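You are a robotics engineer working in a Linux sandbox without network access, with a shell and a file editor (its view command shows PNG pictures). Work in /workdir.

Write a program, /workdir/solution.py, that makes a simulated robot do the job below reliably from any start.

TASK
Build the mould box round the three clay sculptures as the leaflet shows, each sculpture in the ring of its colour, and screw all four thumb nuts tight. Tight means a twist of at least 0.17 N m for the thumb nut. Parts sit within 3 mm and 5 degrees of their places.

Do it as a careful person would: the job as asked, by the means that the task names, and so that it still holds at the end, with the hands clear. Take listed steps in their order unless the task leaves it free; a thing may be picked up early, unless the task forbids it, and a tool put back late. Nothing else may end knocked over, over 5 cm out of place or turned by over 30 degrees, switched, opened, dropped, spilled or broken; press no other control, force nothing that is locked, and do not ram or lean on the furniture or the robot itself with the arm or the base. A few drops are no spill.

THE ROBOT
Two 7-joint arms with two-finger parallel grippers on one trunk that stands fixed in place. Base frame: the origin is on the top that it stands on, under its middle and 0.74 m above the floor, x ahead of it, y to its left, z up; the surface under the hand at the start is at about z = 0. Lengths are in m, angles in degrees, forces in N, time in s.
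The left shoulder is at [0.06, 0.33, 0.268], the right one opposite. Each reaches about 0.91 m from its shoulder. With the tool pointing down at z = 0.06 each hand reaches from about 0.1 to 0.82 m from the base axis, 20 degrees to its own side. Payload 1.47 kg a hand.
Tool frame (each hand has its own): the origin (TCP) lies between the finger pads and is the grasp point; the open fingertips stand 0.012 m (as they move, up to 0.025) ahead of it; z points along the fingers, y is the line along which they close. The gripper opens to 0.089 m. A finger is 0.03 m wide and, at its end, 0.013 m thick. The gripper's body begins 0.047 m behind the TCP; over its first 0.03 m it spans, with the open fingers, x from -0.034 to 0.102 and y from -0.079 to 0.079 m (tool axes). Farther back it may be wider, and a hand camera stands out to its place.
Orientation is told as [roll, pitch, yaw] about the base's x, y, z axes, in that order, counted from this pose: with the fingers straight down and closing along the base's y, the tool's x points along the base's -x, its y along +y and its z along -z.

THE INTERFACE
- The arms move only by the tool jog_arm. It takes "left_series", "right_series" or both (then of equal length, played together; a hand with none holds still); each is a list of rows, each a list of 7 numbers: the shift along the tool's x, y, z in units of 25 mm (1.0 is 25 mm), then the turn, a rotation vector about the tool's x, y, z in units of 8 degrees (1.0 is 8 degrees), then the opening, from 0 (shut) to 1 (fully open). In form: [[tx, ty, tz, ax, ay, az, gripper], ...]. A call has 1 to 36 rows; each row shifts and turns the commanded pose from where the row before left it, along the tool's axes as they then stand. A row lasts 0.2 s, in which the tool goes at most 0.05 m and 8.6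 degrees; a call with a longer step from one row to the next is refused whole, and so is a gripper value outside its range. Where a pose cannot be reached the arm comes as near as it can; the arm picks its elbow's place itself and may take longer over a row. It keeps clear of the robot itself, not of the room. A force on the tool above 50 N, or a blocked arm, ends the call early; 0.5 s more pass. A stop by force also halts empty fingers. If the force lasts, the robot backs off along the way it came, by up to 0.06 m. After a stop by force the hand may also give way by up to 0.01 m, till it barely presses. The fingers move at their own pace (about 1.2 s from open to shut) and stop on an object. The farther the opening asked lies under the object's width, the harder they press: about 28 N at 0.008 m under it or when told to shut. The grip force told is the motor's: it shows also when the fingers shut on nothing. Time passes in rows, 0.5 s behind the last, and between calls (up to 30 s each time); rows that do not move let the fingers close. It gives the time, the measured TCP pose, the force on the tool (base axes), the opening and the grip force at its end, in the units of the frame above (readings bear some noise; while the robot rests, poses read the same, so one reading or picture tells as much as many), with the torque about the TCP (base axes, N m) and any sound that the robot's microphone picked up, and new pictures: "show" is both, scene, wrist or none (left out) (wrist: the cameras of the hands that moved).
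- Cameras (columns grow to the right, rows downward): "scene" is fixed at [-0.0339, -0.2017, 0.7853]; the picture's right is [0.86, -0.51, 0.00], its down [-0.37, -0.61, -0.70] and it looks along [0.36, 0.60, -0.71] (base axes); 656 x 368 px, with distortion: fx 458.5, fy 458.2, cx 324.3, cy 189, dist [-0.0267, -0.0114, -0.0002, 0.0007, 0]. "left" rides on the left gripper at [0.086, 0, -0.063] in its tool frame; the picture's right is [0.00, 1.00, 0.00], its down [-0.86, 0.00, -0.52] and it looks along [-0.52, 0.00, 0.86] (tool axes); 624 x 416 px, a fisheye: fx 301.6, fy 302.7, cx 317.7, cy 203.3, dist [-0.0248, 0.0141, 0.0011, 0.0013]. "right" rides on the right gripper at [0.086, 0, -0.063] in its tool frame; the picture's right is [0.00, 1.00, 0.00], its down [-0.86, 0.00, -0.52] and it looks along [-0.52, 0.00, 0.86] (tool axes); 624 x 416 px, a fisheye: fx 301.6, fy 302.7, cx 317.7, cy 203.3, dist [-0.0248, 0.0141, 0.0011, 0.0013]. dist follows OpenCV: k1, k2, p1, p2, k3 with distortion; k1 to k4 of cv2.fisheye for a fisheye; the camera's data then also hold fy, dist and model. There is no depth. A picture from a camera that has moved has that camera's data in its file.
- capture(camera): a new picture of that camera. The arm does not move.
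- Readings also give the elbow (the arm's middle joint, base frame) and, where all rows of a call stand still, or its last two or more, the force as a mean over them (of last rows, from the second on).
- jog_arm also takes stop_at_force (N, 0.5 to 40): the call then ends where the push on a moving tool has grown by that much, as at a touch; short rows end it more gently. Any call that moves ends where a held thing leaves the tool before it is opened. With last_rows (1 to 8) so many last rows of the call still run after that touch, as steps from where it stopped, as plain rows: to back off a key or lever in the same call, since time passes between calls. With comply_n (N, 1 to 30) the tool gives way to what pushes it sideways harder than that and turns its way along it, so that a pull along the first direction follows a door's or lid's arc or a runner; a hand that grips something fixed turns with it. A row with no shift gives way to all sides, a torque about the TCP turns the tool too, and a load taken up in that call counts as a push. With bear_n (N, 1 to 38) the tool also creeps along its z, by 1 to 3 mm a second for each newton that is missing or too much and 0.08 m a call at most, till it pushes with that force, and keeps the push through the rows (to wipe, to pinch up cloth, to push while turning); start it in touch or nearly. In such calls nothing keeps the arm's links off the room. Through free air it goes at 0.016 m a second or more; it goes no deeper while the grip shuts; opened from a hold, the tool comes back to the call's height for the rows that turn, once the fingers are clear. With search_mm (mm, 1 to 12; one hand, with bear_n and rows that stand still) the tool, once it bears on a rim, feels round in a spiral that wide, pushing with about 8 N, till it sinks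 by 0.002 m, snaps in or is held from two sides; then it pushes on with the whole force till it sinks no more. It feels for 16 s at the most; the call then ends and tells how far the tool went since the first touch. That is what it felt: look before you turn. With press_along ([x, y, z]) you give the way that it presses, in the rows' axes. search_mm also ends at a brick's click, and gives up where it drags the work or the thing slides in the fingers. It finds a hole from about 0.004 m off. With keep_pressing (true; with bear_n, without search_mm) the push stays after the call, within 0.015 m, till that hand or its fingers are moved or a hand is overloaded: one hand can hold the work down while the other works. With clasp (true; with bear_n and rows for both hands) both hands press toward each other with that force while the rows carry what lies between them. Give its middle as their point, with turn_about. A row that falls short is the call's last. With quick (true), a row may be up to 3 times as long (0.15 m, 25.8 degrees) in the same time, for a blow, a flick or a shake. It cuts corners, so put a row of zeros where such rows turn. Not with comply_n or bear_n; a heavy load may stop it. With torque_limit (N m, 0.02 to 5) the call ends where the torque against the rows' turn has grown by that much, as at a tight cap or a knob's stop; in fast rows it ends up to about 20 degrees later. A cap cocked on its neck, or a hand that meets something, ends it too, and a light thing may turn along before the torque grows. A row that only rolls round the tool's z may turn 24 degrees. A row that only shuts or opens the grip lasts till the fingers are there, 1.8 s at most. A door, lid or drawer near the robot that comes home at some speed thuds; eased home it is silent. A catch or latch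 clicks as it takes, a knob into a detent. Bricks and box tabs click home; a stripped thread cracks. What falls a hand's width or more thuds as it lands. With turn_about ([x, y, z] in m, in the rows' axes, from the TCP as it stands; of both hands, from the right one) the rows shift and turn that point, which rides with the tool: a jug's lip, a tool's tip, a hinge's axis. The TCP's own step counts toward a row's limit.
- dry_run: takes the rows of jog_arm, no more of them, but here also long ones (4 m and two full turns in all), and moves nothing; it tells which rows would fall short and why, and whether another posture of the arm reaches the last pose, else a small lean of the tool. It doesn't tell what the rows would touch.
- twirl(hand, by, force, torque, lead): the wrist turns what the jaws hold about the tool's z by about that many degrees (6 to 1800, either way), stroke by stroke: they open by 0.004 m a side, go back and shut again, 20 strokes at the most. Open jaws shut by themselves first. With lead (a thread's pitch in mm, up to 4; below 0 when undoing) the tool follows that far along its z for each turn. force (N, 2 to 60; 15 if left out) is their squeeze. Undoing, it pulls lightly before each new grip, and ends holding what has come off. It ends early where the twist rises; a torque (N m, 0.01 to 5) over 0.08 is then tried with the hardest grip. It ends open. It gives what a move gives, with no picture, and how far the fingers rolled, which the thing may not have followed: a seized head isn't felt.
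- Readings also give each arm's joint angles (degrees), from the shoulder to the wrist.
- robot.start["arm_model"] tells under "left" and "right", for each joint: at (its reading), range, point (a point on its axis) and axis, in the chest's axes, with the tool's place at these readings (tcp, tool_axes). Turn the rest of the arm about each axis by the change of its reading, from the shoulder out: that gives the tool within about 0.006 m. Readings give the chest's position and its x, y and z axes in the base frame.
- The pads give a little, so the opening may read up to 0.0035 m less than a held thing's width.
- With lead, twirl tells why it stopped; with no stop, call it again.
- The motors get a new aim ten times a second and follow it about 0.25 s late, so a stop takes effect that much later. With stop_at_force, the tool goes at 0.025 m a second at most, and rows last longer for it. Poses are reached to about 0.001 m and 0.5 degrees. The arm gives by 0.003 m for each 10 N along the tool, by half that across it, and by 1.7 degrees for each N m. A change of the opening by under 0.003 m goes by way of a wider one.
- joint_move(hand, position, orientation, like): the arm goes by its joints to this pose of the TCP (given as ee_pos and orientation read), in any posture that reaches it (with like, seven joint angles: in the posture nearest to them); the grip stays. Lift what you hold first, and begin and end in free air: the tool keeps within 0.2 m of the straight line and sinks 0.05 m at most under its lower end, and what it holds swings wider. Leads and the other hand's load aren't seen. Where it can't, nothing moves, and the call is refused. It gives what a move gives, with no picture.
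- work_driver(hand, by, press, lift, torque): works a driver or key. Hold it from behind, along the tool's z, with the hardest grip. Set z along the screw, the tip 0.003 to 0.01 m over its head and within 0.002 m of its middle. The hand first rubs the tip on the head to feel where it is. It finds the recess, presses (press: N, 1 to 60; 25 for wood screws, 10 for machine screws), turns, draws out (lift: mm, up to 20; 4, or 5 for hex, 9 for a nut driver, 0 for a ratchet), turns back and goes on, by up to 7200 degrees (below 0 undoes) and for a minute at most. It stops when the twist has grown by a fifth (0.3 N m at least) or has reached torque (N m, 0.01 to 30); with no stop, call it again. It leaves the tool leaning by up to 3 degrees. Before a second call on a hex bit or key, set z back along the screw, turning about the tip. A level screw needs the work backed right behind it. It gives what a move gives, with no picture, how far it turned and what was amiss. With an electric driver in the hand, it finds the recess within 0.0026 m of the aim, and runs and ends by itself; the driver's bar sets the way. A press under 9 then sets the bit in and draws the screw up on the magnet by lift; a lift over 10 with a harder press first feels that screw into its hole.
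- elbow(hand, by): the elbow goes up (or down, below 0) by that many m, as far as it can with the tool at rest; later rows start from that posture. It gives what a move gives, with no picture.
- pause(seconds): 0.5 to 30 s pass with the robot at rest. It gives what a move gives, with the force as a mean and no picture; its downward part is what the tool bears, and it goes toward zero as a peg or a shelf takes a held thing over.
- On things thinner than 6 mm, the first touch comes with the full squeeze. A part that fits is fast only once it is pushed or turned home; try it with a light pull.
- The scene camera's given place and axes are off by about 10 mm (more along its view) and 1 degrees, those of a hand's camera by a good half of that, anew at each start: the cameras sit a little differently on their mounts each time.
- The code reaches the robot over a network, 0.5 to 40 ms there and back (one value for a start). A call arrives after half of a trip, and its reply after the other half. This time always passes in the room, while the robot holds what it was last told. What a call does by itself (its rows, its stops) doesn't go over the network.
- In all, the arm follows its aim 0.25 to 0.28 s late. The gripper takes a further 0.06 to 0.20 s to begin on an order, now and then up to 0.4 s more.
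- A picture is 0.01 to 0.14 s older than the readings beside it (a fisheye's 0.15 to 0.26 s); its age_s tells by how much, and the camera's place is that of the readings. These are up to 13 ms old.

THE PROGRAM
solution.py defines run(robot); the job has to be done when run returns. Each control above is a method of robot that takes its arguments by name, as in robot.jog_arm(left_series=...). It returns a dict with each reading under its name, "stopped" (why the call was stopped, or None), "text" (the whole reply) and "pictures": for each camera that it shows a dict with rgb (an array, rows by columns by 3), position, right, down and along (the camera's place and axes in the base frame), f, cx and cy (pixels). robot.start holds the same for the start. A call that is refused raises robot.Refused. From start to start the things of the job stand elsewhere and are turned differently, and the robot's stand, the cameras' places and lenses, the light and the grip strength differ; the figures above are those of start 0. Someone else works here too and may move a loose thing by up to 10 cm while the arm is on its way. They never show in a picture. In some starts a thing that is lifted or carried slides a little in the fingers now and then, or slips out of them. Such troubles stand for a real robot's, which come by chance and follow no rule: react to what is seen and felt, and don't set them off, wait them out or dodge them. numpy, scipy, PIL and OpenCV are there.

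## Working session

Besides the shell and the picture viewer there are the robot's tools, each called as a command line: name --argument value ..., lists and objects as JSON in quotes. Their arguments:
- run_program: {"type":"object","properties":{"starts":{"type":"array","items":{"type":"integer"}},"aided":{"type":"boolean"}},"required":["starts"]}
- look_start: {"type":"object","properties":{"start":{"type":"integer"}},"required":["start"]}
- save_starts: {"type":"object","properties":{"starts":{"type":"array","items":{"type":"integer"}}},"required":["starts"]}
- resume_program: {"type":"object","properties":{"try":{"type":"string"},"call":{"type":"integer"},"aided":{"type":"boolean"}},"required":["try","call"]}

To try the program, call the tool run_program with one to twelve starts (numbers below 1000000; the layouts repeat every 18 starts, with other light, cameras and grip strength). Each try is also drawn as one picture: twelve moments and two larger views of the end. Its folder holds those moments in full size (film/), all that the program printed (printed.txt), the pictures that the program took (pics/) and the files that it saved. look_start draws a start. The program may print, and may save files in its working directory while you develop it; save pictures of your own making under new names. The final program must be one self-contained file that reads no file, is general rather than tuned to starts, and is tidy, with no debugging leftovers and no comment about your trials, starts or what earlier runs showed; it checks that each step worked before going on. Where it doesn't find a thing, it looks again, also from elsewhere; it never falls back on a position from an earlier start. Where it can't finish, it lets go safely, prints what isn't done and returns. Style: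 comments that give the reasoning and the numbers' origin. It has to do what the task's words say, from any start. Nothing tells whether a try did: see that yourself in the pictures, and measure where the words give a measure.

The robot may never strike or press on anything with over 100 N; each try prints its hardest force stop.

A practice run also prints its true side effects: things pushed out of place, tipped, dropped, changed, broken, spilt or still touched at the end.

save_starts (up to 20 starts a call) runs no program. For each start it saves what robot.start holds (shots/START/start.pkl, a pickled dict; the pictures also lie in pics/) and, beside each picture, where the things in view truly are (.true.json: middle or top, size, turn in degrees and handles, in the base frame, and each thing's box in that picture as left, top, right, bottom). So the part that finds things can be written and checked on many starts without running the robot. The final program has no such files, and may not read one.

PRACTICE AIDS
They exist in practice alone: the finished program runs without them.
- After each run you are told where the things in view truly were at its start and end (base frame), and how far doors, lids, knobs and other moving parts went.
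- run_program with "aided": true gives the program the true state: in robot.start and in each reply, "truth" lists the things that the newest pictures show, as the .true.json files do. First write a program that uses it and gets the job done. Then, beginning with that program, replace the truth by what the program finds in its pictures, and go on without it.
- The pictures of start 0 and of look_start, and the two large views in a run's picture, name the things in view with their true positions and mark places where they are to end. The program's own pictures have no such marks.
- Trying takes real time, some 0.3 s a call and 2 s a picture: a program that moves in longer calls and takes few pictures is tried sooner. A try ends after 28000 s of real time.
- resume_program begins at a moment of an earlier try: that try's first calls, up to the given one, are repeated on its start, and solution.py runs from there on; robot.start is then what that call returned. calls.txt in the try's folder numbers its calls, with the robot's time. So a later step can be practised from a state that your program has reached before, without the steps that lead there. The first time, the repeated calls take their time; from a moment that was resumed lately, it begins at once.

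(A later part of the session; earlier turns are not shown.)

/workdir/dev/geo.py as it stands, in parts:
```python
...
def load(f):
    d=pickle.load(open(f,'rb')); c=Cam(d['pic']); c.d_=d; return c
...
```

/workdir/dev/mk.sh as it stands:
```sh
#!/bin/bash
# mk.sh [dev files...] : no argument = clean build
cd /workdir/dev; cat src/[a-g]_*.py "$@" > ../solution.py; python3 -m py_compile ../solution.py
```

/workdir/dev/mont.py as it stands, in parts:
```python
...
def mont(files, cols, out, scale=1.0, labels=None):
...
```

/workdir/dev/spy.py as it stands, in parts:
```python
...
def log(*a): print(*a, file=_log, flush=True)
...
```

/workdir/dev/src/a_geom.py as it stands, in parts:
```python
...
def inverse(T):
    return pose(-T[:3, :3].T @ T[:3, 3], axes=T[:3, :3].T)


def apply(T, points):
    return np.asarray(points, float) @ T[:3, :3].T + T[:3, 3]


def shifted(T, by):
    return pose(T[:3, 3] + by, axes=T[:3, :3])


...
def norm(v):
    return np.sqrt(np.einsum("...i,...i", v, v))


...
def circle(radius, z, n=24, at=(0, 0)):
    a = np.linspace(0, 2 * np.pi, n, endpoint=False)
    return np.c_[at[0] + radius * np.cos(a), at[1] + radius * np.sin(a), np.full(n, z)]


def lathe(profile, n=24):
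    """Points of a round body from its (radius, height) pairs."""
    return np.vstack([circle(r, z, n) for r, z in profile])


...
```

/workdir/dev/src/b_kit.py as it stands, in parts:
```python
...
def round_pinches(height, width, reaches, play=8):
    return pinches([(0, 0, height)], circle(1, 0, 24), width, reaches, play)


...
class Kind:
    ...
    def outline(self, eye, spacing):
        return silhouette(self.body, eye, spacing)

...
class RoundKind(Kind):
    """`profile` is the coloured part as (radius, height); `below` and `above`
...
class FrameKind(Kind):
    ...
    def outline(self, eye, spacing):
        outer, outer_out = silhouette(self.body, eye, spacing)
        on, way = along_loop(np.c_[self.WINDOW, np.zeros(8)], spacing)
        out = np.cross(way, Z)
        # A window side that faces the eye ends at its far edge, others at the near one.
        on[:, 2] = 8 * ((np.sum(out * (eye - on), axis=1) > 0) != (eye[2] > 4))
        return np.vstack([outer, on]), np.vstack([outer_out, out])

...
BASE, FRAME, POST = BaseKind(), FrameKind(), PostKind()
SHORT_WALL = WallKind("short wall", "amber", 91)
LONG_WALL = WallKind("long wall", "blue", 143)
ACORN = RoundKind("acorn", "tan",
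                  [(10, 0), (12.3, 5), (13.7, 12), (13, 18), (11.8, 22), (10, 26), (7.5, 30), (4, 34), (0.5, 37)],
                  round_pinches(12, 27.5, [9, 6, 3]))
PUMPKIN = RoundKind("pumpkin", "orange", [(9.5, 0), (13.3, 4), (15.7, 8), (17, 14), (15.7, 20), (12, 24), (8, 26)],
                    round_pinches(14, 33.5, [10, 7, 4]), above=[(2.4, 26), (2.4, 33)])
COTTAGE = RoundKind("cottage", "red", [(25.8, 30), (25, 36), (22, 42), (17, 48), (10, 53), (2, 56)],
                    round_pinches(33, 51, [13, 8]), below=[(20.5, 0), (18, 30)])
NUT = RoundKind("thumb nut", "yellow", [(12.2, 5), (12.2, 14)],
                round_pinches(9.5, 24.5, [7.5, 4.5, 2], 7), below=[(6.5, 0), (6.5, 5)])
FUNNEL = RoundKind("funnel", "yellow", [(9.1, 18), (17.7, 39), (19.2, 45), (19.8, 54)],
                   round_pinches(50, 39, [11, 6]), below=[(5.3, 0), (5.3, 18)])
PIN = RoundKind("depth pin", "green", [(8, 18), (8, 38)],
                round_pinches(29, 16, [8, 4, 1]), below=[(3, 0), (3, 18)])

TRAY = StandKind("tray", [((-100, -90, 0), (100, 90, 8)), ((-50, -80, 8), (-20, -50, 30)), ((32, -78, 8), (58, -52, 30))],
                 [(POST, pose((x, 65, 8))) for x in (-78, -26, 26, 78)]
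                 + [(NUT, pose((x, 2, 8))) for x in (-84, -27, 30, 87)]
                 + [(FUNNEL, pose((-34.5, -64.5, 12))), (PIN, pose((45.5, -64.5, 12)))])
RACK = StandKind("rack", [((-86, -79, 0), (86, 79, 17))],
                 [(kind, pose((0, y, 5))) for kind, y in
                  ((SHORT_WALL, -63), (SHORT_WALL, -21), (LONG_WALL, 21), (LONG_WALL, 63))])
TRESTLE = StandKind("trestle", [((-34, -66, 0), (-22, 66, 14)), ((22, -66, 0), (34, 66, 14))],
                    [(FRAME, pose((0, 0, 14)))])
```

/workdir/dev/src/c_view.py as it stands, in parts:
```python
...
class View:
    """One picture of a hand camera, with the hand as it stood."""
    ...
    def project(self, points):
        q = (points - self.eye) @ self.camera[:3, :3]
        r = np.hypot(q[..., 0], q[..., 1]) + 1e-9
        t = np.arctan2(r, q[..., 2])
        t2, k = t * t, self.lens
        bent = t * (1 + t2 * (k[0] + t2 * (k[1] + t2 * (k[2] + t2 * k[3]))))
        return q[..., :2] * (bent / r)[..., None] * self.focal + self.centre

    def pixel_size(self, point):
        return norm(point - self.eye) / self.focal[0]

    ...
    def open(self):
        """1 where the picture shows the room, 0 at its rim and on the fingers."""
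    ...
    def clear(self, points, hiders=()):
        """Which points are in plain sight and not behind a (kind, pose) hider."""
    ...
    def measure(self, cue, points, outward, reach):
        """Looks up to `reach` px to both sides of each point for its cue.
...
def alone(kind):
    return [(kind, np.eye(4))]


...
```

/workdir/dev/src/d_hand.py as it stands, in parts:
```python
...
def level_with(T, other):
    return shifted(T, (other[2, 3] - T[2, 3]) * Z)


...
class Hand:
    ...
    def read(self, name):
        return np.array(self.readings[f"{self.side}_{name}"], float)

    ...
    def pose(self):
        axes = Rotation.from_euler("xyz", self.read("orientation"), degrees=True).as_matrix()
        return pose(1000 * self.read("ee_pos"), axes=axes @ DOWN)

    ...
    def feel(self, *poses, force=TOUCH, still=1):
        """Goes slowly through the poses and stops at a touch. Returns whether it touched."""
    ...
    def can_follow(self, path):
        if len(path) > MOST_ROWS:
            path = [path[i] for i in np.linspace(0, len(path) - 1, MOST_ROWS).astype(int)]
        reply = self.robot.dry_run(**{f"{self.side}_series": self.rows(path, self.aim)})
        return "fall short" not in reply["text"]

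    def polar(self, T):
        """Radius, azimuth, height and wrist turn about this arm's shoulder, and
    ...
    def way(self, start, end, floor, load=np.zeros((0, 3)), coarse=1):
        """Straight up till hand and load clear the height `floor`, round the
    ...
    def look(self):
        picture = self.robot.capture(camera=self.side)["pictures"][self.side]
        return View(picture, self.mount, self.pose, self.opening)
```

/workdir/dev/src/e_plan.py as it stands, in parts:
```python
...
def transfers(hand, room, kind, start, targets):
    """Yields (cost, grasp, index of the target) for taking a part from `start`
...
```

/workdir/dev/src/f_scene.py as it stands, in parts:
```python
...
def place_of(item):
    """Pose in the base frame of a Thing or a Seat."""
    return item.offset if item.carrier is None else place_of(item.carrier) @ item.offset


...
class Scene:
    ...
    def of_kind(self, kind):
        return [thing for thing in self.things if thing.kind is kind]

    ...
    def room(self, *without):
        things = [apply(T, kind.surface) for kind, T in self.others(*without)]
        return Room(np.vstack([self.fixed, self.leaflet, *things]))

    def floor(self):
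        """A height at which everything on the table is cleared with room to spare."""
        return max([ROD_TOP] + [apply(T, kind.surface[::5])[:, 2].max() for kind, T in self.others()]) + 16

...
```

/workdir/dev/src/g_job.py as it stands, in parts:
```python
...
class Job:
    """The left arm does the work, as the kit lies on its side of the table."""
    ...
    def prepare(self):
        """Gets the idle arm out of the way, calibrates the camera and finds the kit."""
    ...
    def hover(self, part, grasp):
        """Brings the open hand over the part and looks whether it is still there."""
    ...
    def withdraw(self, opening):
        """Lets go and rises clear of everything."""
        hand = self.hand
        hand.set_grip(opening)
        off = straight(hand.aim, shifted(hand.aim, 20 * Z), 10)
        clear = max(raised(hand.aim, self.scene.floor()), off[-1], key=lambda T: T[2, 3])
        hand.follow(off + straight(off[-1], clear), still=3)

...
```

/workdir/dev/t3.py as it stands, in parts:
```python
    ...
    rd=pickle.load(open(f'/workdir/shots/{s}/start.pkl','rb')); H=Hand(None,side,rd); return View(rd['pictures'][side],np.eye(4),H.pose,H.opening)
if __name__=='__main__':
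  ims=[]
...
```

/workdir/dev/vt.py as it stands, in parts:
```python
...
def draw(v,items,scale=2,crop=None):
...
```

```bash
cd /workdir; cut -c1-230 runs/013_start1/log.txt | head -130
```

```text
  #1 5s jog_a R17 p[ 293.8 -561.7  350.4] o[  -0.1    0.1 -134.8] F[-0.5  0.4  0.2] T0.01 w88.5  
  #3 10s jog_a L20 p[286.8 655.  276.9] o[   0.1    0.1 -125.1] F[ 0.  -0.3 -0.3] T0.02 w88.6  
  #4 capture
  #6 13s jog_a L12 p[452.2 365.1 274.6] o[  -0.1   -0.1 -175. ] F[ 0.2 -0.4 -0.2] T-0.02 w88.6  
  #7 capture
  #9 16s jog_a L12 p[338.3  49.8 274.6] o[  0.   -0.1 135. ] F[-0.  -0.4 -0.2] T-0.04 w88.6  
  #10 capture
  #12 22s jog_a L14 p[349.4 449.8 157.7] o[-0.1  0.2 79.1] F[-0.2  0.3 -0.1] T0.02 w88.6  
  #13 capture
  #15 25s jog_a L14 p[326.9 436.8 156.5] o[ -0.1   0.2 159.1] F[-0.   0.2  0. ] T-0.03 w88.6  
  #16 capture
  #18 28s jog_a L14 p[335.9 413.6 156.2] o[  -0.1    0.2 -120.9] F[-0.   0.2  0. ] T0.01 w88.6  
  #19 capture
  #21 32s jog_a L14 p[361.2 416.3 157. ] o[ -0.1   0.  -40.8] F[ 0.2  0.3 -0. ] T0.0 w88.6  
  #22 capture
refit True 0.95/2360 base [346.8 432.6  57. ] yaw -99.9 tilt 0.0 | err [ 0.8 -0.4  0. ] yaw -100.0 tilt 0
find True ['0.73/1709', '0.42/1415', '0.30/2142', '0.27/1283'] tray [344.1 196.6  15. ] yaw -90.1 tilt 0.0
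find True ['0.74/640', '0.34/649', '0.46/638', '0.28/644'] rack [232.4 695.7   8.5] yaw -99.7 tilt 0.0
find True ['0.40/1631', '0.43/1632', '0.34/1880', '0.35/1885'] trestle [456.5 671.1   7. ] yaw -78.3 tilt 0.0
find True ['0.84/146', '0.00/0', '0.75/32', '0.29/41'] acorn [197.5 164.5  18.5] yaw -3.3 tilt 0.0 | err [-0.5 -1.5 -0.5] yaw -79.0 tilt 0
find True ['0.99/157', '0.00/1', '0.00/10', '0.00/34'] pumpkin [108.  207.8  16.5] yaw 8.7 tilt 0.0 | err [ 0.  -1.2 -0.5] yaw -60.0 tilt 0
find True ['0.57/279', '0.27/106', '0.27/115', '0.18/110'] cottage [190.4 287.9  28. ] yaw 3.3 tilt 0.0 | err [-1.6 -2.1  0. ] yaw -89.0 tilt 0
mount [-5.29  4.24 -1.87] [0.57 0.3  0.26]
PLAN acorn cost 11.0 goal [ 218.  -51.   31. -208.    3.    7.    0.] [305.  11.  45. -51.  -6.  -5.   0.]
  #24 53s jog_a L32 p[197.4 162.4 119.5] o[  0.1  -7.4 101.6] F[ 0.4 -0.3 -0.3] T0.03 w43.6  
  #25 capture
refit True 0.58/67 acorn [197.1 168.3  18.5] yaw -2.8 tilt 0.0 | err [-0.9  2.3 -0.5] yaw -79.0 tilt 0
  #26 58s jog_a L12 stop_a=7.0 p[197.3 166.3  29.3] o[  0.1  -7.4 102.1] F[-1.2  0.1  0.1] T-0.04 w43.6  
  #27 59s jog_a L1 p[197.2 165.5  29.3] o[  0.1  -7.4 102.1] F[ 0.1 -0.   0.1] T-0.05 w26.3  
  #28 60s jog_a L3 stop_a=14.0 p[197.5 165.8  50.1] o[  0.1  -7.4 102.1] F[ 0.   0.  -0.4] T0.0 w26.3  
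  #29 68s jog_a L35 p[359.  389.6 157.5] o[  0.   -7.5 -39.8] F[-0.  -0.4 -0.1] T-0.01 w26.3  
  #30 capture
refit True 0.95/329 base [346.7 432.9  57. ] yaw -99.9 tilt 0.0 | err [ 0.7 -0.1  0. ] yaw -100.0 tilt 0
held ['0.45/55', '0.42/55', '0.45/55', '0.30/54'] moved [ 2.8 -0.  -5.6] [-0.   6.8  0. ] acorn [360.2 388.6 151.7] yaw -144.7 tilt 6.7 | err [ 2.2 -1.4  0.7] yaw 140.0 tilt 0
  #31 74s jog_a L14 stop_a=7.0 p[359.5 389.5  51.4] o[ -0.1 -14.3 -39.8] F[ 0.3  0.8 -0.5] T0.01 w26.3  
  #32 74s jog_a L2 p[359.5 389.7  53.8] o[  0.  -14.3 -39.8] F[-0.4  0.3 -0.9] T-0.02 w26.3  
  #33 76s jog_a L2 p[359.4 388.5  52.3] o[ -0.1 -14.3 -39.8] F[ 0.8  0.3 -0.4] T0.01 w26.3  
  #34 76s jog_a L2 p[359.5 388.7  52.4] o[ -0.1 -14.3 -39.8] F[-0.1 -0.3 -0.5] T0.01 w26.3  
  #35 78s jog_a L4 stop_a=7.0 p[359.4 389.1  42. ] o[ -0.1 -14.3 -39.8] F[ 0.5  0.4 -0.2] T0.03 w26.3 STOP row 3 : force 
  #36 capture
refit True 0.86/198 base [347.3 432.5  57. ] yaw -100.0 tilt 0.0 | err [ 1.3 -0.5  0. ] yaw -100.0 tilt 0
held ['0.56/54', '0.53/55', '0.55/55', '0.57/56'] moved [ 0.4  0.  -1.4] [ 0.1 -1.  -0. ] acorn [360.3 388.4  37.7] yaw -144.8 tilt 1.1 | err [ 0.3 -0.6  1.7] yaw 140.0 tilt 7
  #37 79s jog_a L3 stop_a=7.0 p[359.3 389.2  42. ] o[  0.  -14.3 -39.8] F[-0.5  0.3  1. ] T0.01 w26.3 STOP row 1 : force 
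  #38 80s jog_a L3 stop_a=14.0 p[359.3 389.2  42. ] o[  0.  -14.3 -39.8] F[-1.8  0.3  3.2] T0.01 w26.3 STOP row 2 : force 
INSERTED acorn False [ 0.8 -0.7 -0.9]
  #39 81s jog_a L1 p[359.3 389.1  41.9] o[ -0.1 -14.3 -39.8] F[0.2 0.1 0.1] T0.01 w43.5  
  #40 84s jog_a L8 p[360.1 388.1 156. ] o[  0.  -14.3 -39.8] F[-0.4 -0.2  0.1] T-0.03 w43.5  
  #41 capture
confirm False 0.86/58 off [ 2.9 -2.2 -2.1] acorn [361.6 387.3  32.5] yaw -145.0 tilt 0.0 | err [ 0.6 -0.7 -0.5] yaw 141.0 tilt 0
SETBACK the acorn does not sit as it should
  #43 87s jog_a L15 p[287.4 654.2 278.3] o[  -0.2   -0.2 -124.9] F[-0.   0.   0.1] T0.0 w88.8  
  #44 capture
  #46 90s jog_a L12 p[454.  363.  277.8] o[  -0.1   -0.1 -174.9] F[ 0.1 -0.4  0.4] T0.03 w88.8  
  #47 capture
  #49 93s jog_a L12 p[341.4  49.2 275.2] o[  0.1   0.1 135. ] F[-0.2 -0.2  0.3] T-0.02 w88.8  
  #50 capture
refit True 0.85/780 base [346.7 433.   57. ] yaw -99.9 tilt 0.0 | err [ 0.7 -0.   0. ] yaw -100.0 tilt 0
refit True 0.79/948 tray [344.1 197.3  15. ] yaw -90.1 tilt 0.0
refit True 0.71/454 rack [232.5 695.5   8.5] yaw -99.8 tilt 0.0
refit True 0.85/809 trestle [456.2 670.9   7. ] yaw -78.3 tilt 0.0
find False ['0.00/0', '0.00/9', '0.62/24', '0.84/25'] acorn
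refit True 1.00/76 pumpkin [108.3 208.2  16.5] yaw 8.8 tilt 0.0 | err [ 0.3 -0.8 -0.5] yaw -60.0 tilt 0
refit True 0.69/107 cottage [191.6 288.7  28. ] yaw 3.1 tilt 0.0 | err [-0.4 -1.3  0. ] yaw -89.0 tilt 0
HUNT True ['0.95/63', '0.95/59', '0.95/62', '0.97/58'] acorn [362.3 387.6  23.8] yaw 79.7 tilt 174.3 | err [ 1.3 -0.4 -9.2] yaw 141.0 tilt 0
  #52 100s jog_a L13 p[367.9 403.5 158.2] o[ 0.3  0.2 70.6] F[ 0.   0.4 -0.3] T0.0 w88.8  
  #53 capture
  #55 103s jog_a L14 p[345.1 397.6 157.6] o[  0.1   0.  150.6] F[-0.1  0.  -0.2] T0.0 w88.8  
  #56 capture
  #58 107s jog_a L14 p[349.8 372.4 157.4] o[  -0.1    0.  -129.4] F[-0.1 -0.   0.2] T0.0 w88.8  
  #59 capture
  #61 110s jog_a L14 p[375.9 372.8 156.7] o[ -0.1   0.2 -49.3] F[0.1 0.2 0.1] T0.0 w88.8  
  #62 capture
refit True 0.95/2100 base [346.8 432.7  57. ] yaw -99.9 tilt 0.0 | err [ 0.8 -0.3  0. ] yaw -100.0 tilt 0
refit True 0.76/1856 tray [343.9 196.8  15. ] yaw -90.1 tilt 0.0
refit True 0.72/532 rack [232.5 695.8   8.5] yaw -99.8 tilt 0.0
refit True 0.86/1619 trestle [456.2 671.3   7. ] yaw -78.3 tilt 0.0
refit True 0.77/298 acorn [362.2 387.3  23.8] yaw 79.8 tilt 174.3 | err [ 1.2 -0.7 -9.2] yaw 141.0 tilt 0
refit True 0.99/158 pumpkin [108.1 208.   16.5] yaw 8.8 tilt 0.0 | err [ 0.1 -1.  -0.5] yaw -60.0 tilt 0
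refit True 0.55/266 cottage [190.8 287.9  28. ] yaw 3.1 tilt 0.0 | err [-1.2 -2.1  0. ] yaw -89.0 tilt 0
confirm False 0.76/276 off [ 0.2 -0.2  3.1] acorn [361.3 387.6  32.5] yaw -99.9 tilt 0.0 | err [ 0.3 -0.4 -0.5] yaw 141.0 tilt 0
HUNT True ['0.79/271', '0.81/301', '0.82/267', '0.81/267'] acorn [361.2 387.6  35.6] yaw -122.2 tilt 7.5 | err [ 0.2 -0.4  2.6] yaw 141.0 tilt 0
PLAN acorn cost 15.9 goal [306.  11.  45. -58.  -5.  -5.   0.] [ 307.   11.   42. -216.    0.    0.    0.]
  #64 120s jog_a L6 p[358.  387.  121.7] o[  1.8  -7.1 -47.2] F[ 0.1 -0.  -0.1] T-0.03 w43.4  
  #65 capture
refit True 0.88/64 acorn [362.1 387.   35.6] yaw -121.7 tilt 7.5 | err [ 1.1 -1.   2.6] yaw 141.0 tilt 0
  #66 124s jog_a L10 stop_a=7.0 p[360.3 388.6  44.6] o[  1.8  -7.1 -46.7] F[-0.4  0.1  1. ] T0.01 w43.4  
  #67 125s jog_a L2 p[360.4 387.5  44.5] o[  1.8  -7.1 -46.6] F[ 0.  -0.2  0.1] T-0.04 w43.4  
  #68 126s jog_a L1 p[360.4 387.5  44.5] o[  1.8  -7.1 -46.6] F[-0.2 -0.1 -0. ] T-0.01 w27.3  
  #69 128s jog_a L2 stop_a=14.0 p[362.1 387.3  66.2] o[  1.9  -7.1 -46.7] F[-0.4 -0.2  0.1] T0.02 w27.3  
  #70 134s jog_a L28 p[361.8 387.  158.2] o[ -0.1   0.1 155.3] F[-0.2  0.  -0.2] T0.03 w27.3  
  #71 capture
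refit True 0.97/344 base [346.9 432.7  57. ] yaw -99.8 tilt 0.0 | err [ 0.9 -0.3  0. ] yaw -100.0 tilt 0
held ['0.43/61', '0.61/59', '0.35/60', '0.59/66'] moved [ 4.7 -0.1  1.7] [ 0.  10.8 -0. ] acorn [362.6 386.7 147.2] yaw 80.1 tilt 10.8 | err [-0.4  0.7  1.2] yaw -17.0 tilt 7
  #72 140s jog_a L14 stop_a=7.0 p[362.9 386.2  62.8] o[  0.1 -10.6 155.3] F[-0.7  0.   0.4] T-0.03 w27.3 STOP row 14 : force 
  #73 capture
refit True 0.79/261 base [346.4 432.6  57. ] yaw -99.8 tilt 0.0 | err [-0.6 -0.4  0. ] yaw -100.0 tilt 0
held ['0.70/60', '0.71/59', '0.66/59', '0.72/60'] moved [ 0.8  0.1 -1.6] [ 0.   2.4 -0. ] acorn [362.  386.6  53.2] yaw 80.3 tilt 2.5 | err [ 0.  -0.4  2.2] yaw -17.0 tilt 4
  #74 141s jog_a L4 stop_a=7.0 p[361.5 386.8  63.7] o[  0.2 -12.5 154.9] F[-3.6 -0.5  4.2] T-0.22 w27.3 STOP row 3 : force 
  #75 capture
refit True 0.68/278 base [346.  432.3  57. ] yaw -99.7 tilt 0.0 | err [-1.  -0.7  0. ] yaw -100.0 tilt 0
held ['0.63/60', '0.67/60', '0.69/58', '0.68/59'] moved [ 0.4 -0.2 -0.3] [ 0.1  0.6 -0. ] acorn [360.7 387.3  54.3] yaw 80.0 tilt 1.2 | err [0.7 0.3 2.3] yaw -17.0 tilt 6
  #76 142s jog_a L4 stop_a=7.0 p[360.9 387.4  64.5] o[  0.3 -13.5 154.9] F[-3.5  0.5  2.2] T-0.13 w27.3 STOP row 3 : force 
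  #77 capture
refit True 0.70/282 base [346.5 432.6  57. ] yaw -99.5 tilt 0.0 | err [-0.5 -0.4  0. ] yaw -100.0 tilt 0
held ['0.73/60', '0.75/59', '0.69/59', '0.72/60'] moved [-0.1  0.   0.3] [ 0.1 -0.9 -0. ] acorn [360.1 387.9  54.9] yaw 80.0 tilt 0.7 | err [ 1.1 -0.1  2.9] yaw -17.0 tilt 7
  #78 144s jog_a L4 stop_a=7.0 p[361.7 387.   64.5] o[  0.1 -13.1 155.8] F[-2.1  1.3  0.4] T-0.01 w27.3 STOP row 3 : force 
SETBACK the acorn does not go into its place
  #79 146s jog_a L2 stop_a=14.0 p[363.7 386.9  85.1] o[  0.  -13.4 155.8] F[-0.1  0.3  0.1] T-0.02 w27.3  
  #80 151s jog_a L26 p[363.  386.8 159. ] o[  1.8  -6.7 -47. ] F[ 0.1 -0.  -0.2] T-0.04 w27.3  
  #81 capture
held ['0.41/59', '0.55/60', '0.42/59', '0.42/59'] moved [ 3.9 -0.1  1.1] [ 0.   9.7 -0. ] acorn [363.7 386.4 148.6] yaw -121.8 tilt 3.3 | err [-0.3 -0.6  1.6] yaw 141.0 tilt 0
  #82 157s jog_a L15 stop_a=7.0 p[362.1 388.4  54.8] o[  2.1 -16.1 -47.1] F[-1.2  0.   0.5] T-0.01 w27.3 STOP row 15 : force 
  #83 capture
held ['0.64/59', '0.65/60', '0.61/59', '0.59/58'] moved [ 1.2  0.  -1.3] [ 0.1  2.  -0. ] acorn [363.4 387.4  45.7] yaw -121.6 tilt 5.0 | err [-0.6  0.4  2.7] yaw 141.0 tilt 6
  #84 159s jog_a L4 stop_a=7.0 p[360.7 388.8  54.1] o[  2.6 -18.7 -47.2] F[-0.3  0.1  0. ] T0.0 w27.3 STOP row 4 : force 
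  #85 capture
held ['0.71/58', '0.68/57', '0.71/58', '0.67/58'] moved [ 0.9  0.2 -2.2] [-0.1  1.4  0. ] acorn [361.6 388.4  46.9] yaw -121.5 tilt 6.3 | err [-2.4  2.4  3.9] yaw 140.0 tilt 3
  #86 160s jog_a L4 stop_a=7.0 p[361.4 388.2  53.5] o[  2.2 -20.  -47.1] F[ 0.3 -0.4 -0.8] T0.01 w26.9 STOP row 4 : force 
  #87 capture
held ['0.69/55', '0.67/55', '0.73/56', '0.70/56'] moved [ 0.7  0.  -1.1] [-0.2  0.5  0. ] acorn [361.7 388.3  47.1] yaw -121.4 tilt 7.0 | err [-3.3  3.3  4.1] yaw 138.0 tilt 3
  #88 162s jog_a L4 stop_a=7.0 p[361.6 387.   52.6] o[  1.9 -20.4 -47. ] F[ 0.2 -0.1  0. ] T0.02 w26.9 STOP row 4 : force 
SETBACK the acorn does not go into its place
  #89 163s jog_a L6 stop_a=3 p[361.7 387.2  52.5] o[  1.9 -20.4 -47. ] F[-0.1 -0.5  0.4] T-0.03 w26.9 STOP row 1 : force 
  #90 164s jog_a L1 p[361.7 387.2  52.5] o[  1.9 -20.4 -47. ] F[ 0.3 -0.1  0.1] T0.0 w43.5  
  #91 166s jog_a L7 p[362.6 386.3 158. ] o[  1.9 -20.4 -47. ] F[-0.6 -0.2  0.6] T0.03 w44.0  
  #93 169s jog_a L11 p[268.2 653.6 277.6] o[ -0.1   0.  -45. ] F[-0.4  0.5  0.3] T0.01 w88.9  
  #94 capture
  #96 172s jog_a L12 p[439.4 380.6 278.6] o[ -0.2   0.1 -94.9] F[ 0.2 -0.4 -0.2] T0.02 w88.9  
  #97 capture
  #99 175s jog_a L12 p[342.6  70.  276.5] o[   0.2    0.  -144.9] F[-0.2 -0.6 -0.1] T0.03 w88.9  
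```

```bash
cd /workdir/dev; ls ../runs/013_start1 ../runs/013_start1/pics | head -20; cat ../runs/013_start1/pics/025_left.json | head -50 | tr -d '\n ' ; cat mont.py
cat >> vt.py <<'E'
NAMES={'mould box base':BASE,'clay cottage':COTTAGE,'clay pumpkin':PUMPKIN,'clay acorn':ACORN,'corner post':POST,'short wall':SHORT_WALL,'long wall':LONG_WALL,'clamp frame':FRAME,'pouring funnel':FUNNEL,'depth pin':PIN,'thumb nut':NUT}
KINDS={k.name:k for k in list(NAMES.values())+[TRAY,RACK,TRESTLE]}
def looks(run):
    d='/workdir/runs/'+run+'/'; f=open(d+'looks.pkl','rb'); L={}
    while True:
        try: x=pickle.load(f); L[x['n']]=x
        except EOFError: break
    return L
_L={}
def LV(run,n,mount=None):
    if run not in _L: _L[run]=looks(run)
    L=_L[run]; x=L[n]; d='/workdir/runs/'+run+'/'
    p=json.load(open(d+f'pics/{n:03d}_left.json')); p['rgb']=cv2.imread(d+f'pics/{n:03d}_left.png')[...,::-1]
    v=View(p,L[max(L)]['mount'] if mount is None else mount,x['tool'],x['opening']); v.truth=x['truth']; v.n=n
    v.things=[(KINDS[a],T) for a,T,c in x['things'] if T is not None]
    return v
def true(v,kind,near=None):
    ts=[t for t in v.truth if NAMES.get(t['name']) is kind]
    if not ts: return None
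    t=ts[0] if near is None else min(ts,key=lambda t:norm(np.array(t['centre'])*1000-near))
    return pose(np.r_[t['centre'][:2],t['foot_top_z'][0]]*1000,t['yaw'])
E
```

```text
../runs/013_start1:
calls.txt
film
film.png
log.txt
looks.pkl
pics
printed.txt
solution.py

../runs/013_start1/pics:
000_left.json
000_left.png
000_right.json
000_right.png
000_scene.json
000_scene.png
005_left.json
005_left.png
008_left.json
import cv2, numpy as np, sys
def mont(files, cols, out, scale=1.0, labels=None):
    ims=[cv2.imread(f) if isinstance(f,str) else f for f in files]
    h=max(i.shape[0] for i in ims); w=max(i.shape[1] for i in ims)
    rows=(len(ims)+cols-1)//cols
    M=np.zeros((rows*h,cols*w,3),np.uint8)
    for k,i in enumerate(ims):
        i=i.copy()
        if labels: cv2.putText(i,str(labels[k]),(5,20),0,0.6,(0,255,255),2)
        M[k//cols*h:k//cols*h+i.shape[0],k%cols*w:k%cols*w+i.shape[1]]=i
    if scale!=1: M=cv2.resize(M,None,fx=scale,fy=scale,interpolation=cv2.INTER_AREA if scale<1 else cv2.INTER_CUBIC)
    cv2.imwrite(out,M)cat: ../runs/013_start1/pics/025_left.json: No such file or directory
```

```bash
cd /workdir/dev; ls ../runs/013_start1/pics | grep png | tr '\n' ' '; head -12 ../runs/013_start1/calls.txt | cut -c1-150; cat ../runs/013_start1/pics/005_left.json | tr -d '\n '
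```

```text
000_left.png 000_right.png 000_scene.png 005_left.png 008_left.png 012_left.png 016_left.png 019_left.png 023_left.png 026_left.png 031_left.png 038_left.png 045_left.png 051_left.png 055_left.png 058_left.png 062_left.png 066_left.png 069_left.png 073_left.png 076_left.png 080_left.png 088_left.png 090_left.png 092_left.png 095_left.png 100_left.png 102_left.png 104_left.png 107_left.png 114_left.png 118_left.png 121_left.png 125_left.png 128_left.png 131_left.png 135_left.png 139_left.png 142_left.png 145_left.png 148_left.png 152_left.png 155_left.png 158_left.png 162_left.png 165_left.png 168_left.png 172_left.png 175_left.png 178_left.png 181_left.png 185_left.png 188_left.png 191_left.png 194_left.png 198_left.png 201_left.png 204_left.png 208_left.png 211_left.png 214_left.png 217_left.png 221_left.png 224_left.png 227_left.png 231_left.png 234_left.png 237_left.png 240_left.png 244_left.png 247_left.png 250_left.png 1 5.0 s jog_arm
2 5.0 s dry_run
3 9.6 s jog_arm
4 9.6 s capture
5 9.6 s dry_run
6 12.6 s jog_arm
7 12.6 s capture
8 12.7 s dry_run
9 15.7 s jog_arm
10 15.7 s capture
11 18.2 s dry_run
12 21.6 s jog_arm
{"position":[0.3363,0.7254,0.3407],"right":[0.8178,-0.5755,0.0023],"down":[-0.4938,-0.6996,0.5163],"along":[-0.2956,-0.4234,-0.8564],"f":301.6,"cx":317.7,"cy":203.3,"fy":302.7,"dist":[-0.0248,0.0141,0.0011,0.0013],"model":"fisheye","age_s":0.229}
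```

```bash
cd /workdir/dev; python3 - <<'E'
s=open('vt.py').read()
s=s.replace("p=json.load(open(d+f'pics/{n:03d}_left.json')); p['rgb']=cv2.imread(d+f'pics/{n:03d}_left.png')[...,::-1]","f=sorted(glob.glob(d+'pics/*_left.png'),key=lambda f:int(f.split('/')[-1].split('_')[0]))[1:][sorted(L).index(n)]\n    p=json.load(open(f[:-3]+'json')); p['rgb']=cv2.imread(f)[...,::-1]")
open('vt.py','w').write(s)
E
cat > t7.py <<'E'
from vt import *
ims=[]
for n in (25,30,36,41,53,56):
    v=LV('013_start1',n); T=true(v,ACORN); c=apply(T,ACORN.middle)
    h=int(32/v.pixel_size(c)); 
    for items in ([],[(alone(ACORN),T)]):
        im=draw(v,items,5,(c,h)); ims.append(cv2.resize(im,(300,300),interpolation=cv2.INTER_AREA))
mont(ims[::2]+ims[1::2],6,'../v/a.png')
E
python3 t7.py
```

```text
(no output)
```

View /workdir/v/a.png

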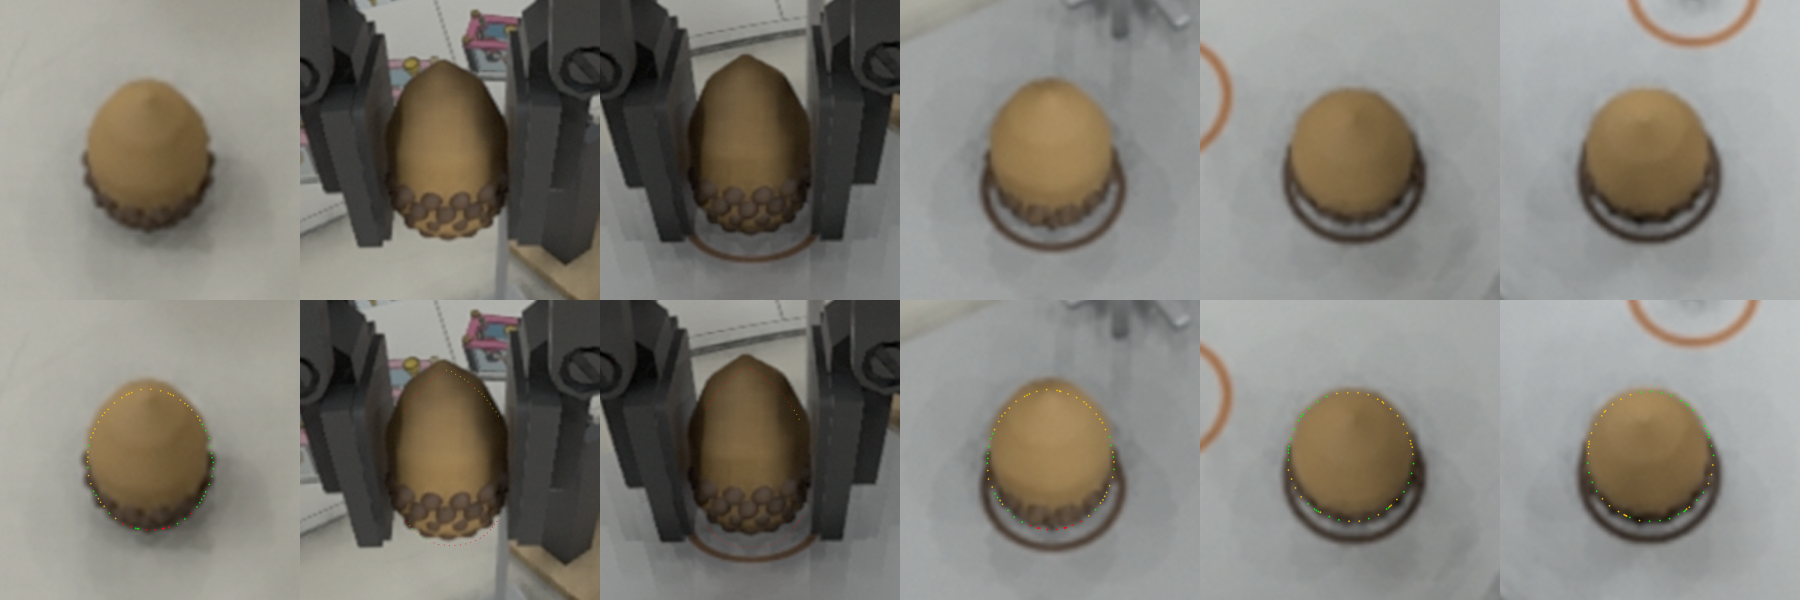

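```bash
cd /workdir/dev; cat > t7.py <<'E'
from vt import *
import sys
rows=[]
for kind in (PUMPKIN,COTTAGE,FUNNEL,PIN,NUT):
    c=[]
    for run in ('013_start1','013_start3'):
        for n in looks(run):
            v=LV(run,n); T=true(v,kind)
            if T is None: continue
            m=apply(T,kind.middle)
            if v.clear(m+circle(25,0),[]).all(): c.append((norm(v.eye-m),run,n))
    c.sort(); print(kind.name,[t['size'] for t in v.truth if NAMES.get(t['name']) is kind][:1],[(round(a),b[-1],n) for a,b,n in c[:12]])
    for d,run,n in c[:12:2]:
        v=LV(run,n); T=true(v,kind); m=apply(T,kind.middle); h=int(kind.size*.5/v.pixel_size(m))
        rows.append(cv2.resize(draw(v,[(alone(kind),T)],8,(m,h)),(260,260),interpolation=cv2.INTER_AREA))
mont(rows,6,'../v/a.png')
E
python3 t7.py; ls ../runs/008_start1 ../runs/009_start1 ../runs/010_start12 | tr '\n' ' '
```

```text
pumpkin [[0.034, 0.032, 0.033]] [(307, '3', 203), (311, '3', 198), (313, '3', 245), (314, '3', 238), (315, '3', 241), (320, '3', 252), (324, '3', 163), (326, '3', 157), (332, '3', 134), (332, '3', 224), (332, '3', 71), (333, '3', 122)]
cottage [[0.053, 0.053, 0.056]] [(248, '1', 30), (256, '1', 81), (256, '3', 163), (258, '3', 157), (258, '3', 25), (263, '1', 62), (265, '3', 224), (266, '3', 134), (266, '3', 71), (266, '3', 122), (267, '3', 59), (267, '3', 101)]
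funnel [[0.04, 0.04, 0.054]] [(179, '3', 25), (211, '1', 25), (228, '1', 83), (228, '1', 87), (229, '1', 85), (229, '3', 116), (230, '3', 218), (230, '3', 95), (231, '3', 77), (231, '3', 140), (231, '3', 53), (231, '3', 183)]
depth pin [[0.016, 0.016, 0.038]] [(144, '3', 25), (167, '1', 25), (299, '1', 36), (300, '3', 227), (301, '3', 38), (306, '3', 31), (307, '3', 233), (308, '1', 83), (309, '1', 87), (309, '1', 85), (310, '1', 127), (311, '1', 148)]
thumb nut [[0.025, 0.024, 0.014]] [(143, '3', 238), (144, '3', 241), (145, '3', 245), (155, '3', 252), (157, '1', 77), (158, '1', 75), (159, '1', 73), (191, '1', 36), (198, '1', 87), (199, '1', 83), (199, '1', 85), (206, '3', 227)]
../runs/008_start1: calls.txt film film.png frA.pkl frB.pkl frC.pkl funA.pkl funB.pkl gx1.pkl gx2.pkl gy0.pkl gy1.pkl gy2.pkl gy3.pkl log.txt nutA.pkl pegA.pkl pegB.pkl pics postA.pkl postB.pkl printed.txt rodA.pkl rodB.pkl scA.pkl side0.pkl solution.py wA.pkl wB.pkl wC.pkl  ../runs/009_start1: calls.txt done0.pkl done1.pkl done2.pkl done3.pkl film film.png log.txt pics post0.pkl post1.pkl post2.pkl post3.pkl printed.txt solution.py  ../runs/010_start12: calls.txt clamp frame176.pkl clamp framedone183.pkl clamp framepre.pkl clay acorn12.pkl clay acorndone20.pkl clay acornpre.pkl clay cottage50.pkl clay cottagepre.pkl clay pumpkin33.pkl clay pumpkinpre.pkl corner post112.pkl corner post63.pkl corner post77.pkl corner post92.pkl corner postdone102.pkl corner postdone68.pkl corner postdone85.pkl corner postpre.pkl depth pin264.pkl depth pindone272.pkl depth pinpre.pkl film film.png log.txt long wall145.pkl long wall161.pkl long walldone153.pkl long walldone168.pkl long wallpre.pkl over.pkl pics pouring funnel246.pkl pouring funneldone253.pkl pouring funnelpre.pkl printed.txt short wall130.pkl short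 wallpre.pkl solution.py thumb nut193.pkl thumb nut216.pkl thumb nut228.pkl thumb nutdone203.pkl thumb nutdone237.pkl thumb nutpre.pkl 
```

View /workdir/v/a.png

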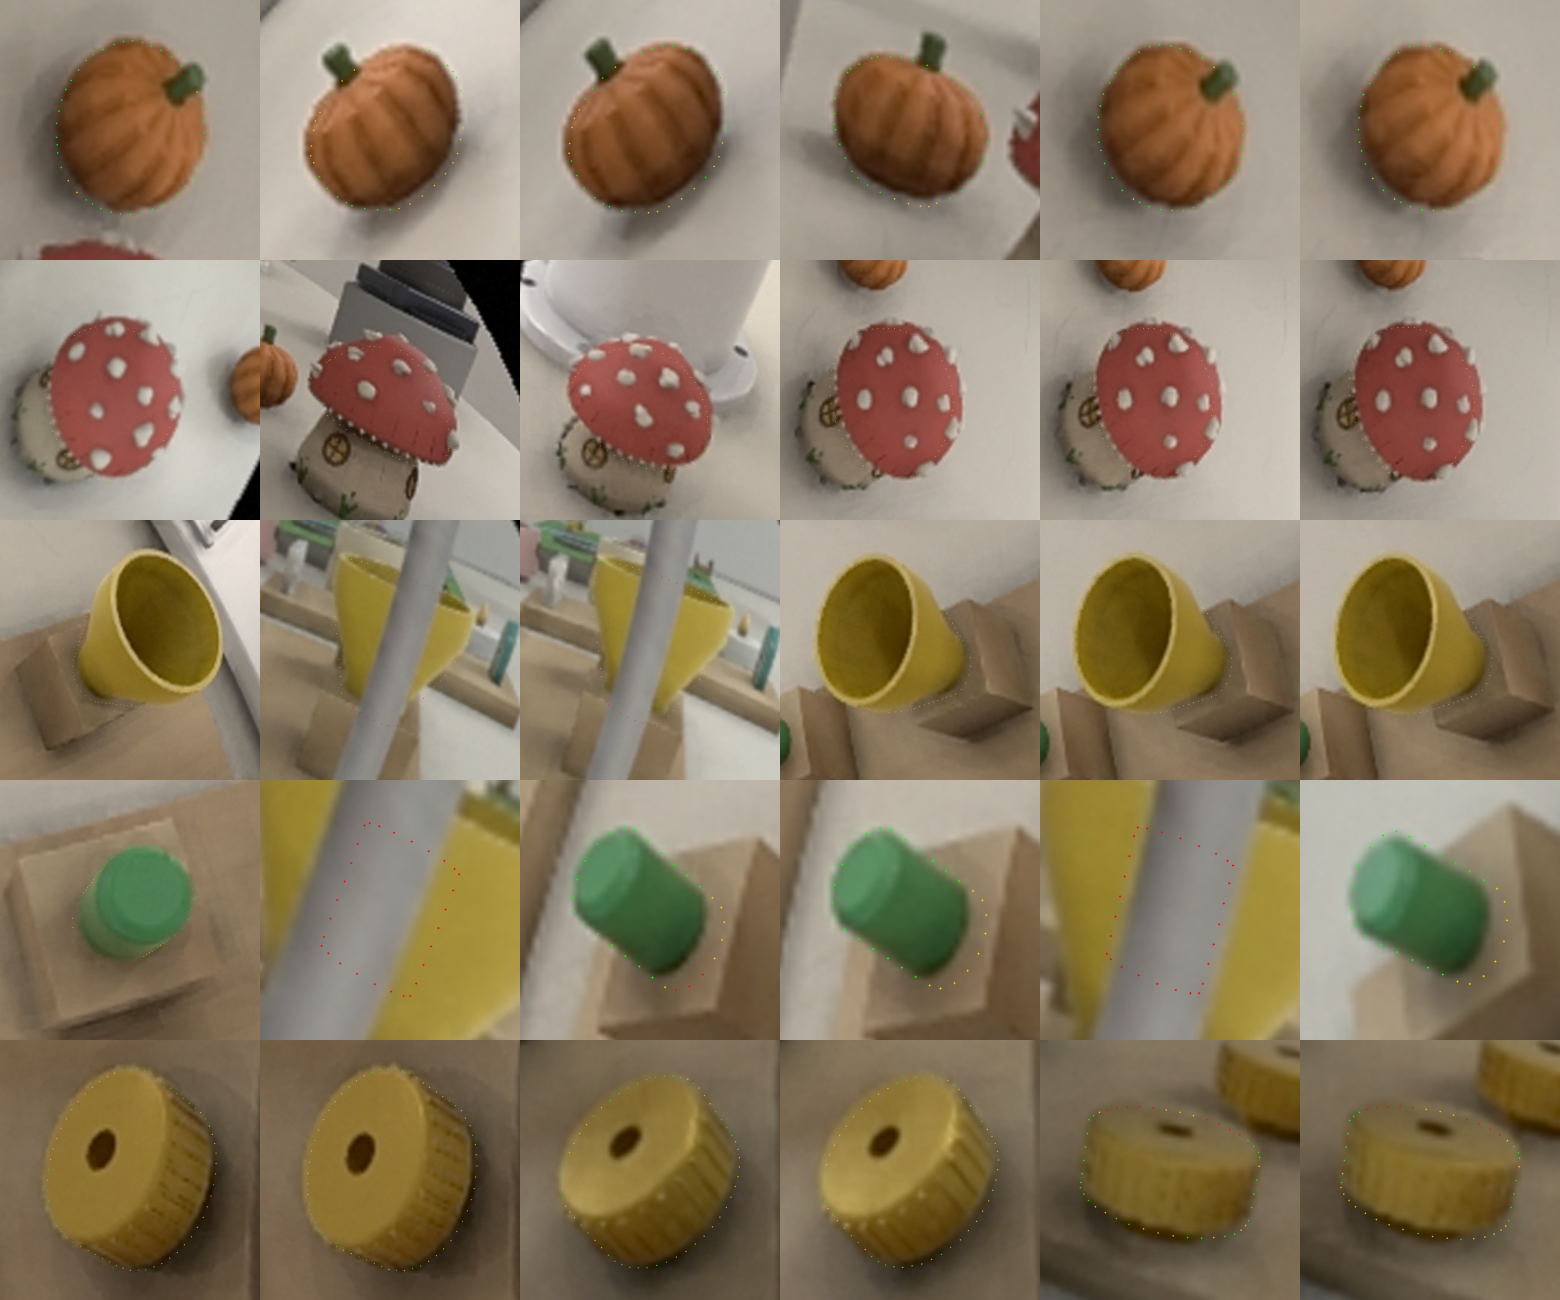

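```bash
cd /workdir/dev; cat > pf.py <<'E'
from vt import *
from scipy.optimize import least_squares
import sys
def gather(kind,runs,maxd=330):
    out=[]
    for run in runs:
        for n in looks(run):
            v=LV(run,n); ts=[t for t in v.truth if NAMES.get(t['name']) is kind]
            if not ts or ts[0]['tilt']>0: continue
            T=true(v,kind); m=apply(T,kind.middle)
            if norm(v.eye-m)<maxd and v.clear(m+circle(10,0),[]).mean()>.9 and norm(v.tool[:3,3]-m)>45: out.append((v,T,(run,tuple(T[:3,3].round()))))
    return out
def profit(kind,prof,data,fix=(),zmin=-1):
    keys=sorted({k for _,_,k in data}); p0=np.array(prof,float); x=np.r_[p0.ravel(),np.zeros(2*len(keys))]; N=p0.size
    for reach in (6,4,3,2):
        K=RoundKind('x',kind.colour,[tuple(p) for p in x[:N].reshape(-1,2)],[]); obs=[]
        for v,T,k in data:
            i=N+2*keys.index(k); W=shifted(T,np.r_[x[i:i+2],0])
            on,out=K.outline(apply(inverse(W),v.eye),2*v.pixel_size(W[:3,3])); ok=on[:,2]>zmin; P=apply(W,on[ok]); O=out[ok]@W[:3,:3].T
            c=v.clear(P,[(a,b) for a,b in v.things if a is not kind and a is not TRAY])
            if c.sum()<10: continue
            q,n,f=v.measure(kind.colour,P[c],O[c],reach); obs.append((v,T,i,q[f],n[f]))
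        def res(x):
            B=lathe(x[:N].reshape(-1,2),48); r=[]
            for v,T,i,q,n in obs:
                uv=v.project(apply(shifted(T,np.r_[x[i:i+2],0]),B)); r.append(((n@uv.T).max(1)-(n*q).sum(1)))
            w=np.array([30 if j in fix else 0.6 for j in range(N)])
            return np.r_[np.concatenate(r),w*(x[:N]-p0.ravel()),x[N:]*8]
        s=least_squares(res,x,loss='soft_l1',f_scale=.4,diff_step=None,x_scale=1.0,max_nfev=12); x=s.x
    print(kind.name,len(obs),'med',np.median(abs(s.fun)).round(2),[tuple(p) for p in x[:N].reshape(-1,2).round(1).tolist()],x[N:].round(1))
if __name__=='__main__':
    R=['013_start1','013_start3']
    profit(ACORN,[(12.5,10),(13.3,16),(13,21),(11.5,26),(9,31),(5,35),(0.5,38)],gather(ACORN,R,260)[:30],fix=(3,5,7,9,11,12),zmin=13)
    profit(PUMPKIN,[(9.5, 1), (13.3, 4), (15.7, 8), (17, 14), (15.7, 20), (12, 24), (8, 26)],gather(PUMPKIN,R,380)[:30],fix=(0,3,5,7,9,11,12))
    profit(COTTAGE,[(25.8, 32), (25, 36), (22, 42), (17, 48), (10, 53), (2, 55)],gather(COTTAGE,R,300)[:30],fix=(3,5,7,8,10))
    profit(FUNNEL,[(8, 20), (17.7, 39), (19.2, 45), (19.8, 54)],gather(FUNNEL,R,300)[:30],fix=(1,))
    profit(PIN,[(8,20),(8,37),(7,38)],gather(PIN,R,330)[:30])
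    profit(NUT,[(12.2,5),(12.2,13),(11.5,14)],gather(NUT,R,250)[:30])
E
time python3 pf.py
```

```text
acorn 30 med 0.25 [(12.3, 10.0), (12.8, 16.0), (13.1, 21.0), (11.3, 26.0), (9.0, 31.0), (5.0, 35.0), (0.5, 38.0)] [-0.2 -0.1  0.4 -0.5 -0.  -0.3 -0.4  0.5]
pumpkin 30 med 0.23 [(9.5, 1.1), (12.7, 4.0), (15.7, 8.0), (16.5, 14.0), (15.6, 20.0), (12.1, 24.0), (8.0, 25.9)] [ 0.1 -0.8  0.  -0.8]
cottage 30 med 0.41 [(25.9, 32.8), (25.6, 36.0), (24.5, 42.4), (17.0, 48.0), (10.0, 56.7), (2.0, 55.0)] [ 0.7 -0.6 -0.7 -0.5]
funnel 30 med 0.39 [(7.7, 20.0), (15.9, 38.6), (17.8, 43.5), (18.8, 55.0)] [ 0.1 -0.1]
depth pin 24 med 0.34 [(7.2, 21.0), (7.0, 38.5), (7.2, 36.8)] [-0.1 -0.1 -0.1  0.2]
thumb nut 30 med 0.38 [(10.8, 4.8), (11.7, 14.3), (11.7, 14.8)] [-0.  -0.2 -0.1 -0. ]
real	0m48.448s
user	0m37.659s
sys	0m19.472s
```

```bash
cd /workdir/dev; python3 - <<'E'
s=open('src/b_kit.py').read()
s=s.replace("[(10, 0), (12.3, 5), (13.7, 12), (13, 18), (11.8, 22), (10, 26), (7.5, 30), (4, 34), (0.5, 37)],\n                  round_pinches(12, 27.5, [9, 6, 3]))","[(12.8, 10), (13.3, 16), (13.1, 21), (11.5, 26), (9, 31), (5, 35), (0.5, 38)],\n                  round_pinches(12, 27.5, [9, 6, 3]), below=[(10, 0), (13.5, 5), (14, 9)])")
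s=s.replace("[(25.8, 30), (25, 36), (22, 42), (17, 48), (10, 53), (2, 56)]","[(26, 32.5), (25.6, 36), (23.5, 42), (18, 48), (10, 53.5), (2, 55)]")
s=s.replace("[(9.1, 18), (17.7, 39), (19.2, 45), (19.8, 54)]","[(8, 20), (16.5, 39), (18.5, 45), (19.8, 54)]").replace("[(5.3, 0), (5.3, 18)]","[(5.3, 0), (5.3, 20)]")
s=s.replace("[(8, 18), (8, 38)]","[(8, 20), (8, 38)]").replace("[(3, 0), (3, 18)]","[(3, 0), (3, 20)]")
open('src/b_kit.py','w').write(s)
E
cat > e6.py <<'E'
def _run(robot):
    job = Job(robot); job.prepare(); hand, scene = job.hand, job.scene
    for kind in (ACORN, PUMPKIN, COTTAGE, PIN, FUNNEL, NUT):
        part = scene.of_kind(kind)[0]; room = scene.room(part); used = []
        for cost, grasp, _ in transfers(hand, room, kind, place_of(part), [place_of(part)]):
            pick = place_of(part) @ grasp.tool; tw = hand.polar(pick)[3]
            if any(abs(tw - u) < 70 for u in used) or cost > 40: continue
            if not hand.can_follow(hand.way(hand.aim, pick, scene.floor(), coarse=4)): continue
            used.append(tw); grasp = grasp._replace(opening=grasp.opening + 4)
            log('MEAS', kind.name, hand.polar(pick).round())
            try: job.hover(part, grasp)
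            except Setback: pass
            pick = place_of(part) @ grasp.tool
            hand.feel(level_with(pick, hand.aim), pick, still=4, force=3); hand.look(); job.withdraw(grasp.opening)
            if len(used) == 3: break
E
./mk.sh spy.py e6.py
```

```text
(no output)
```

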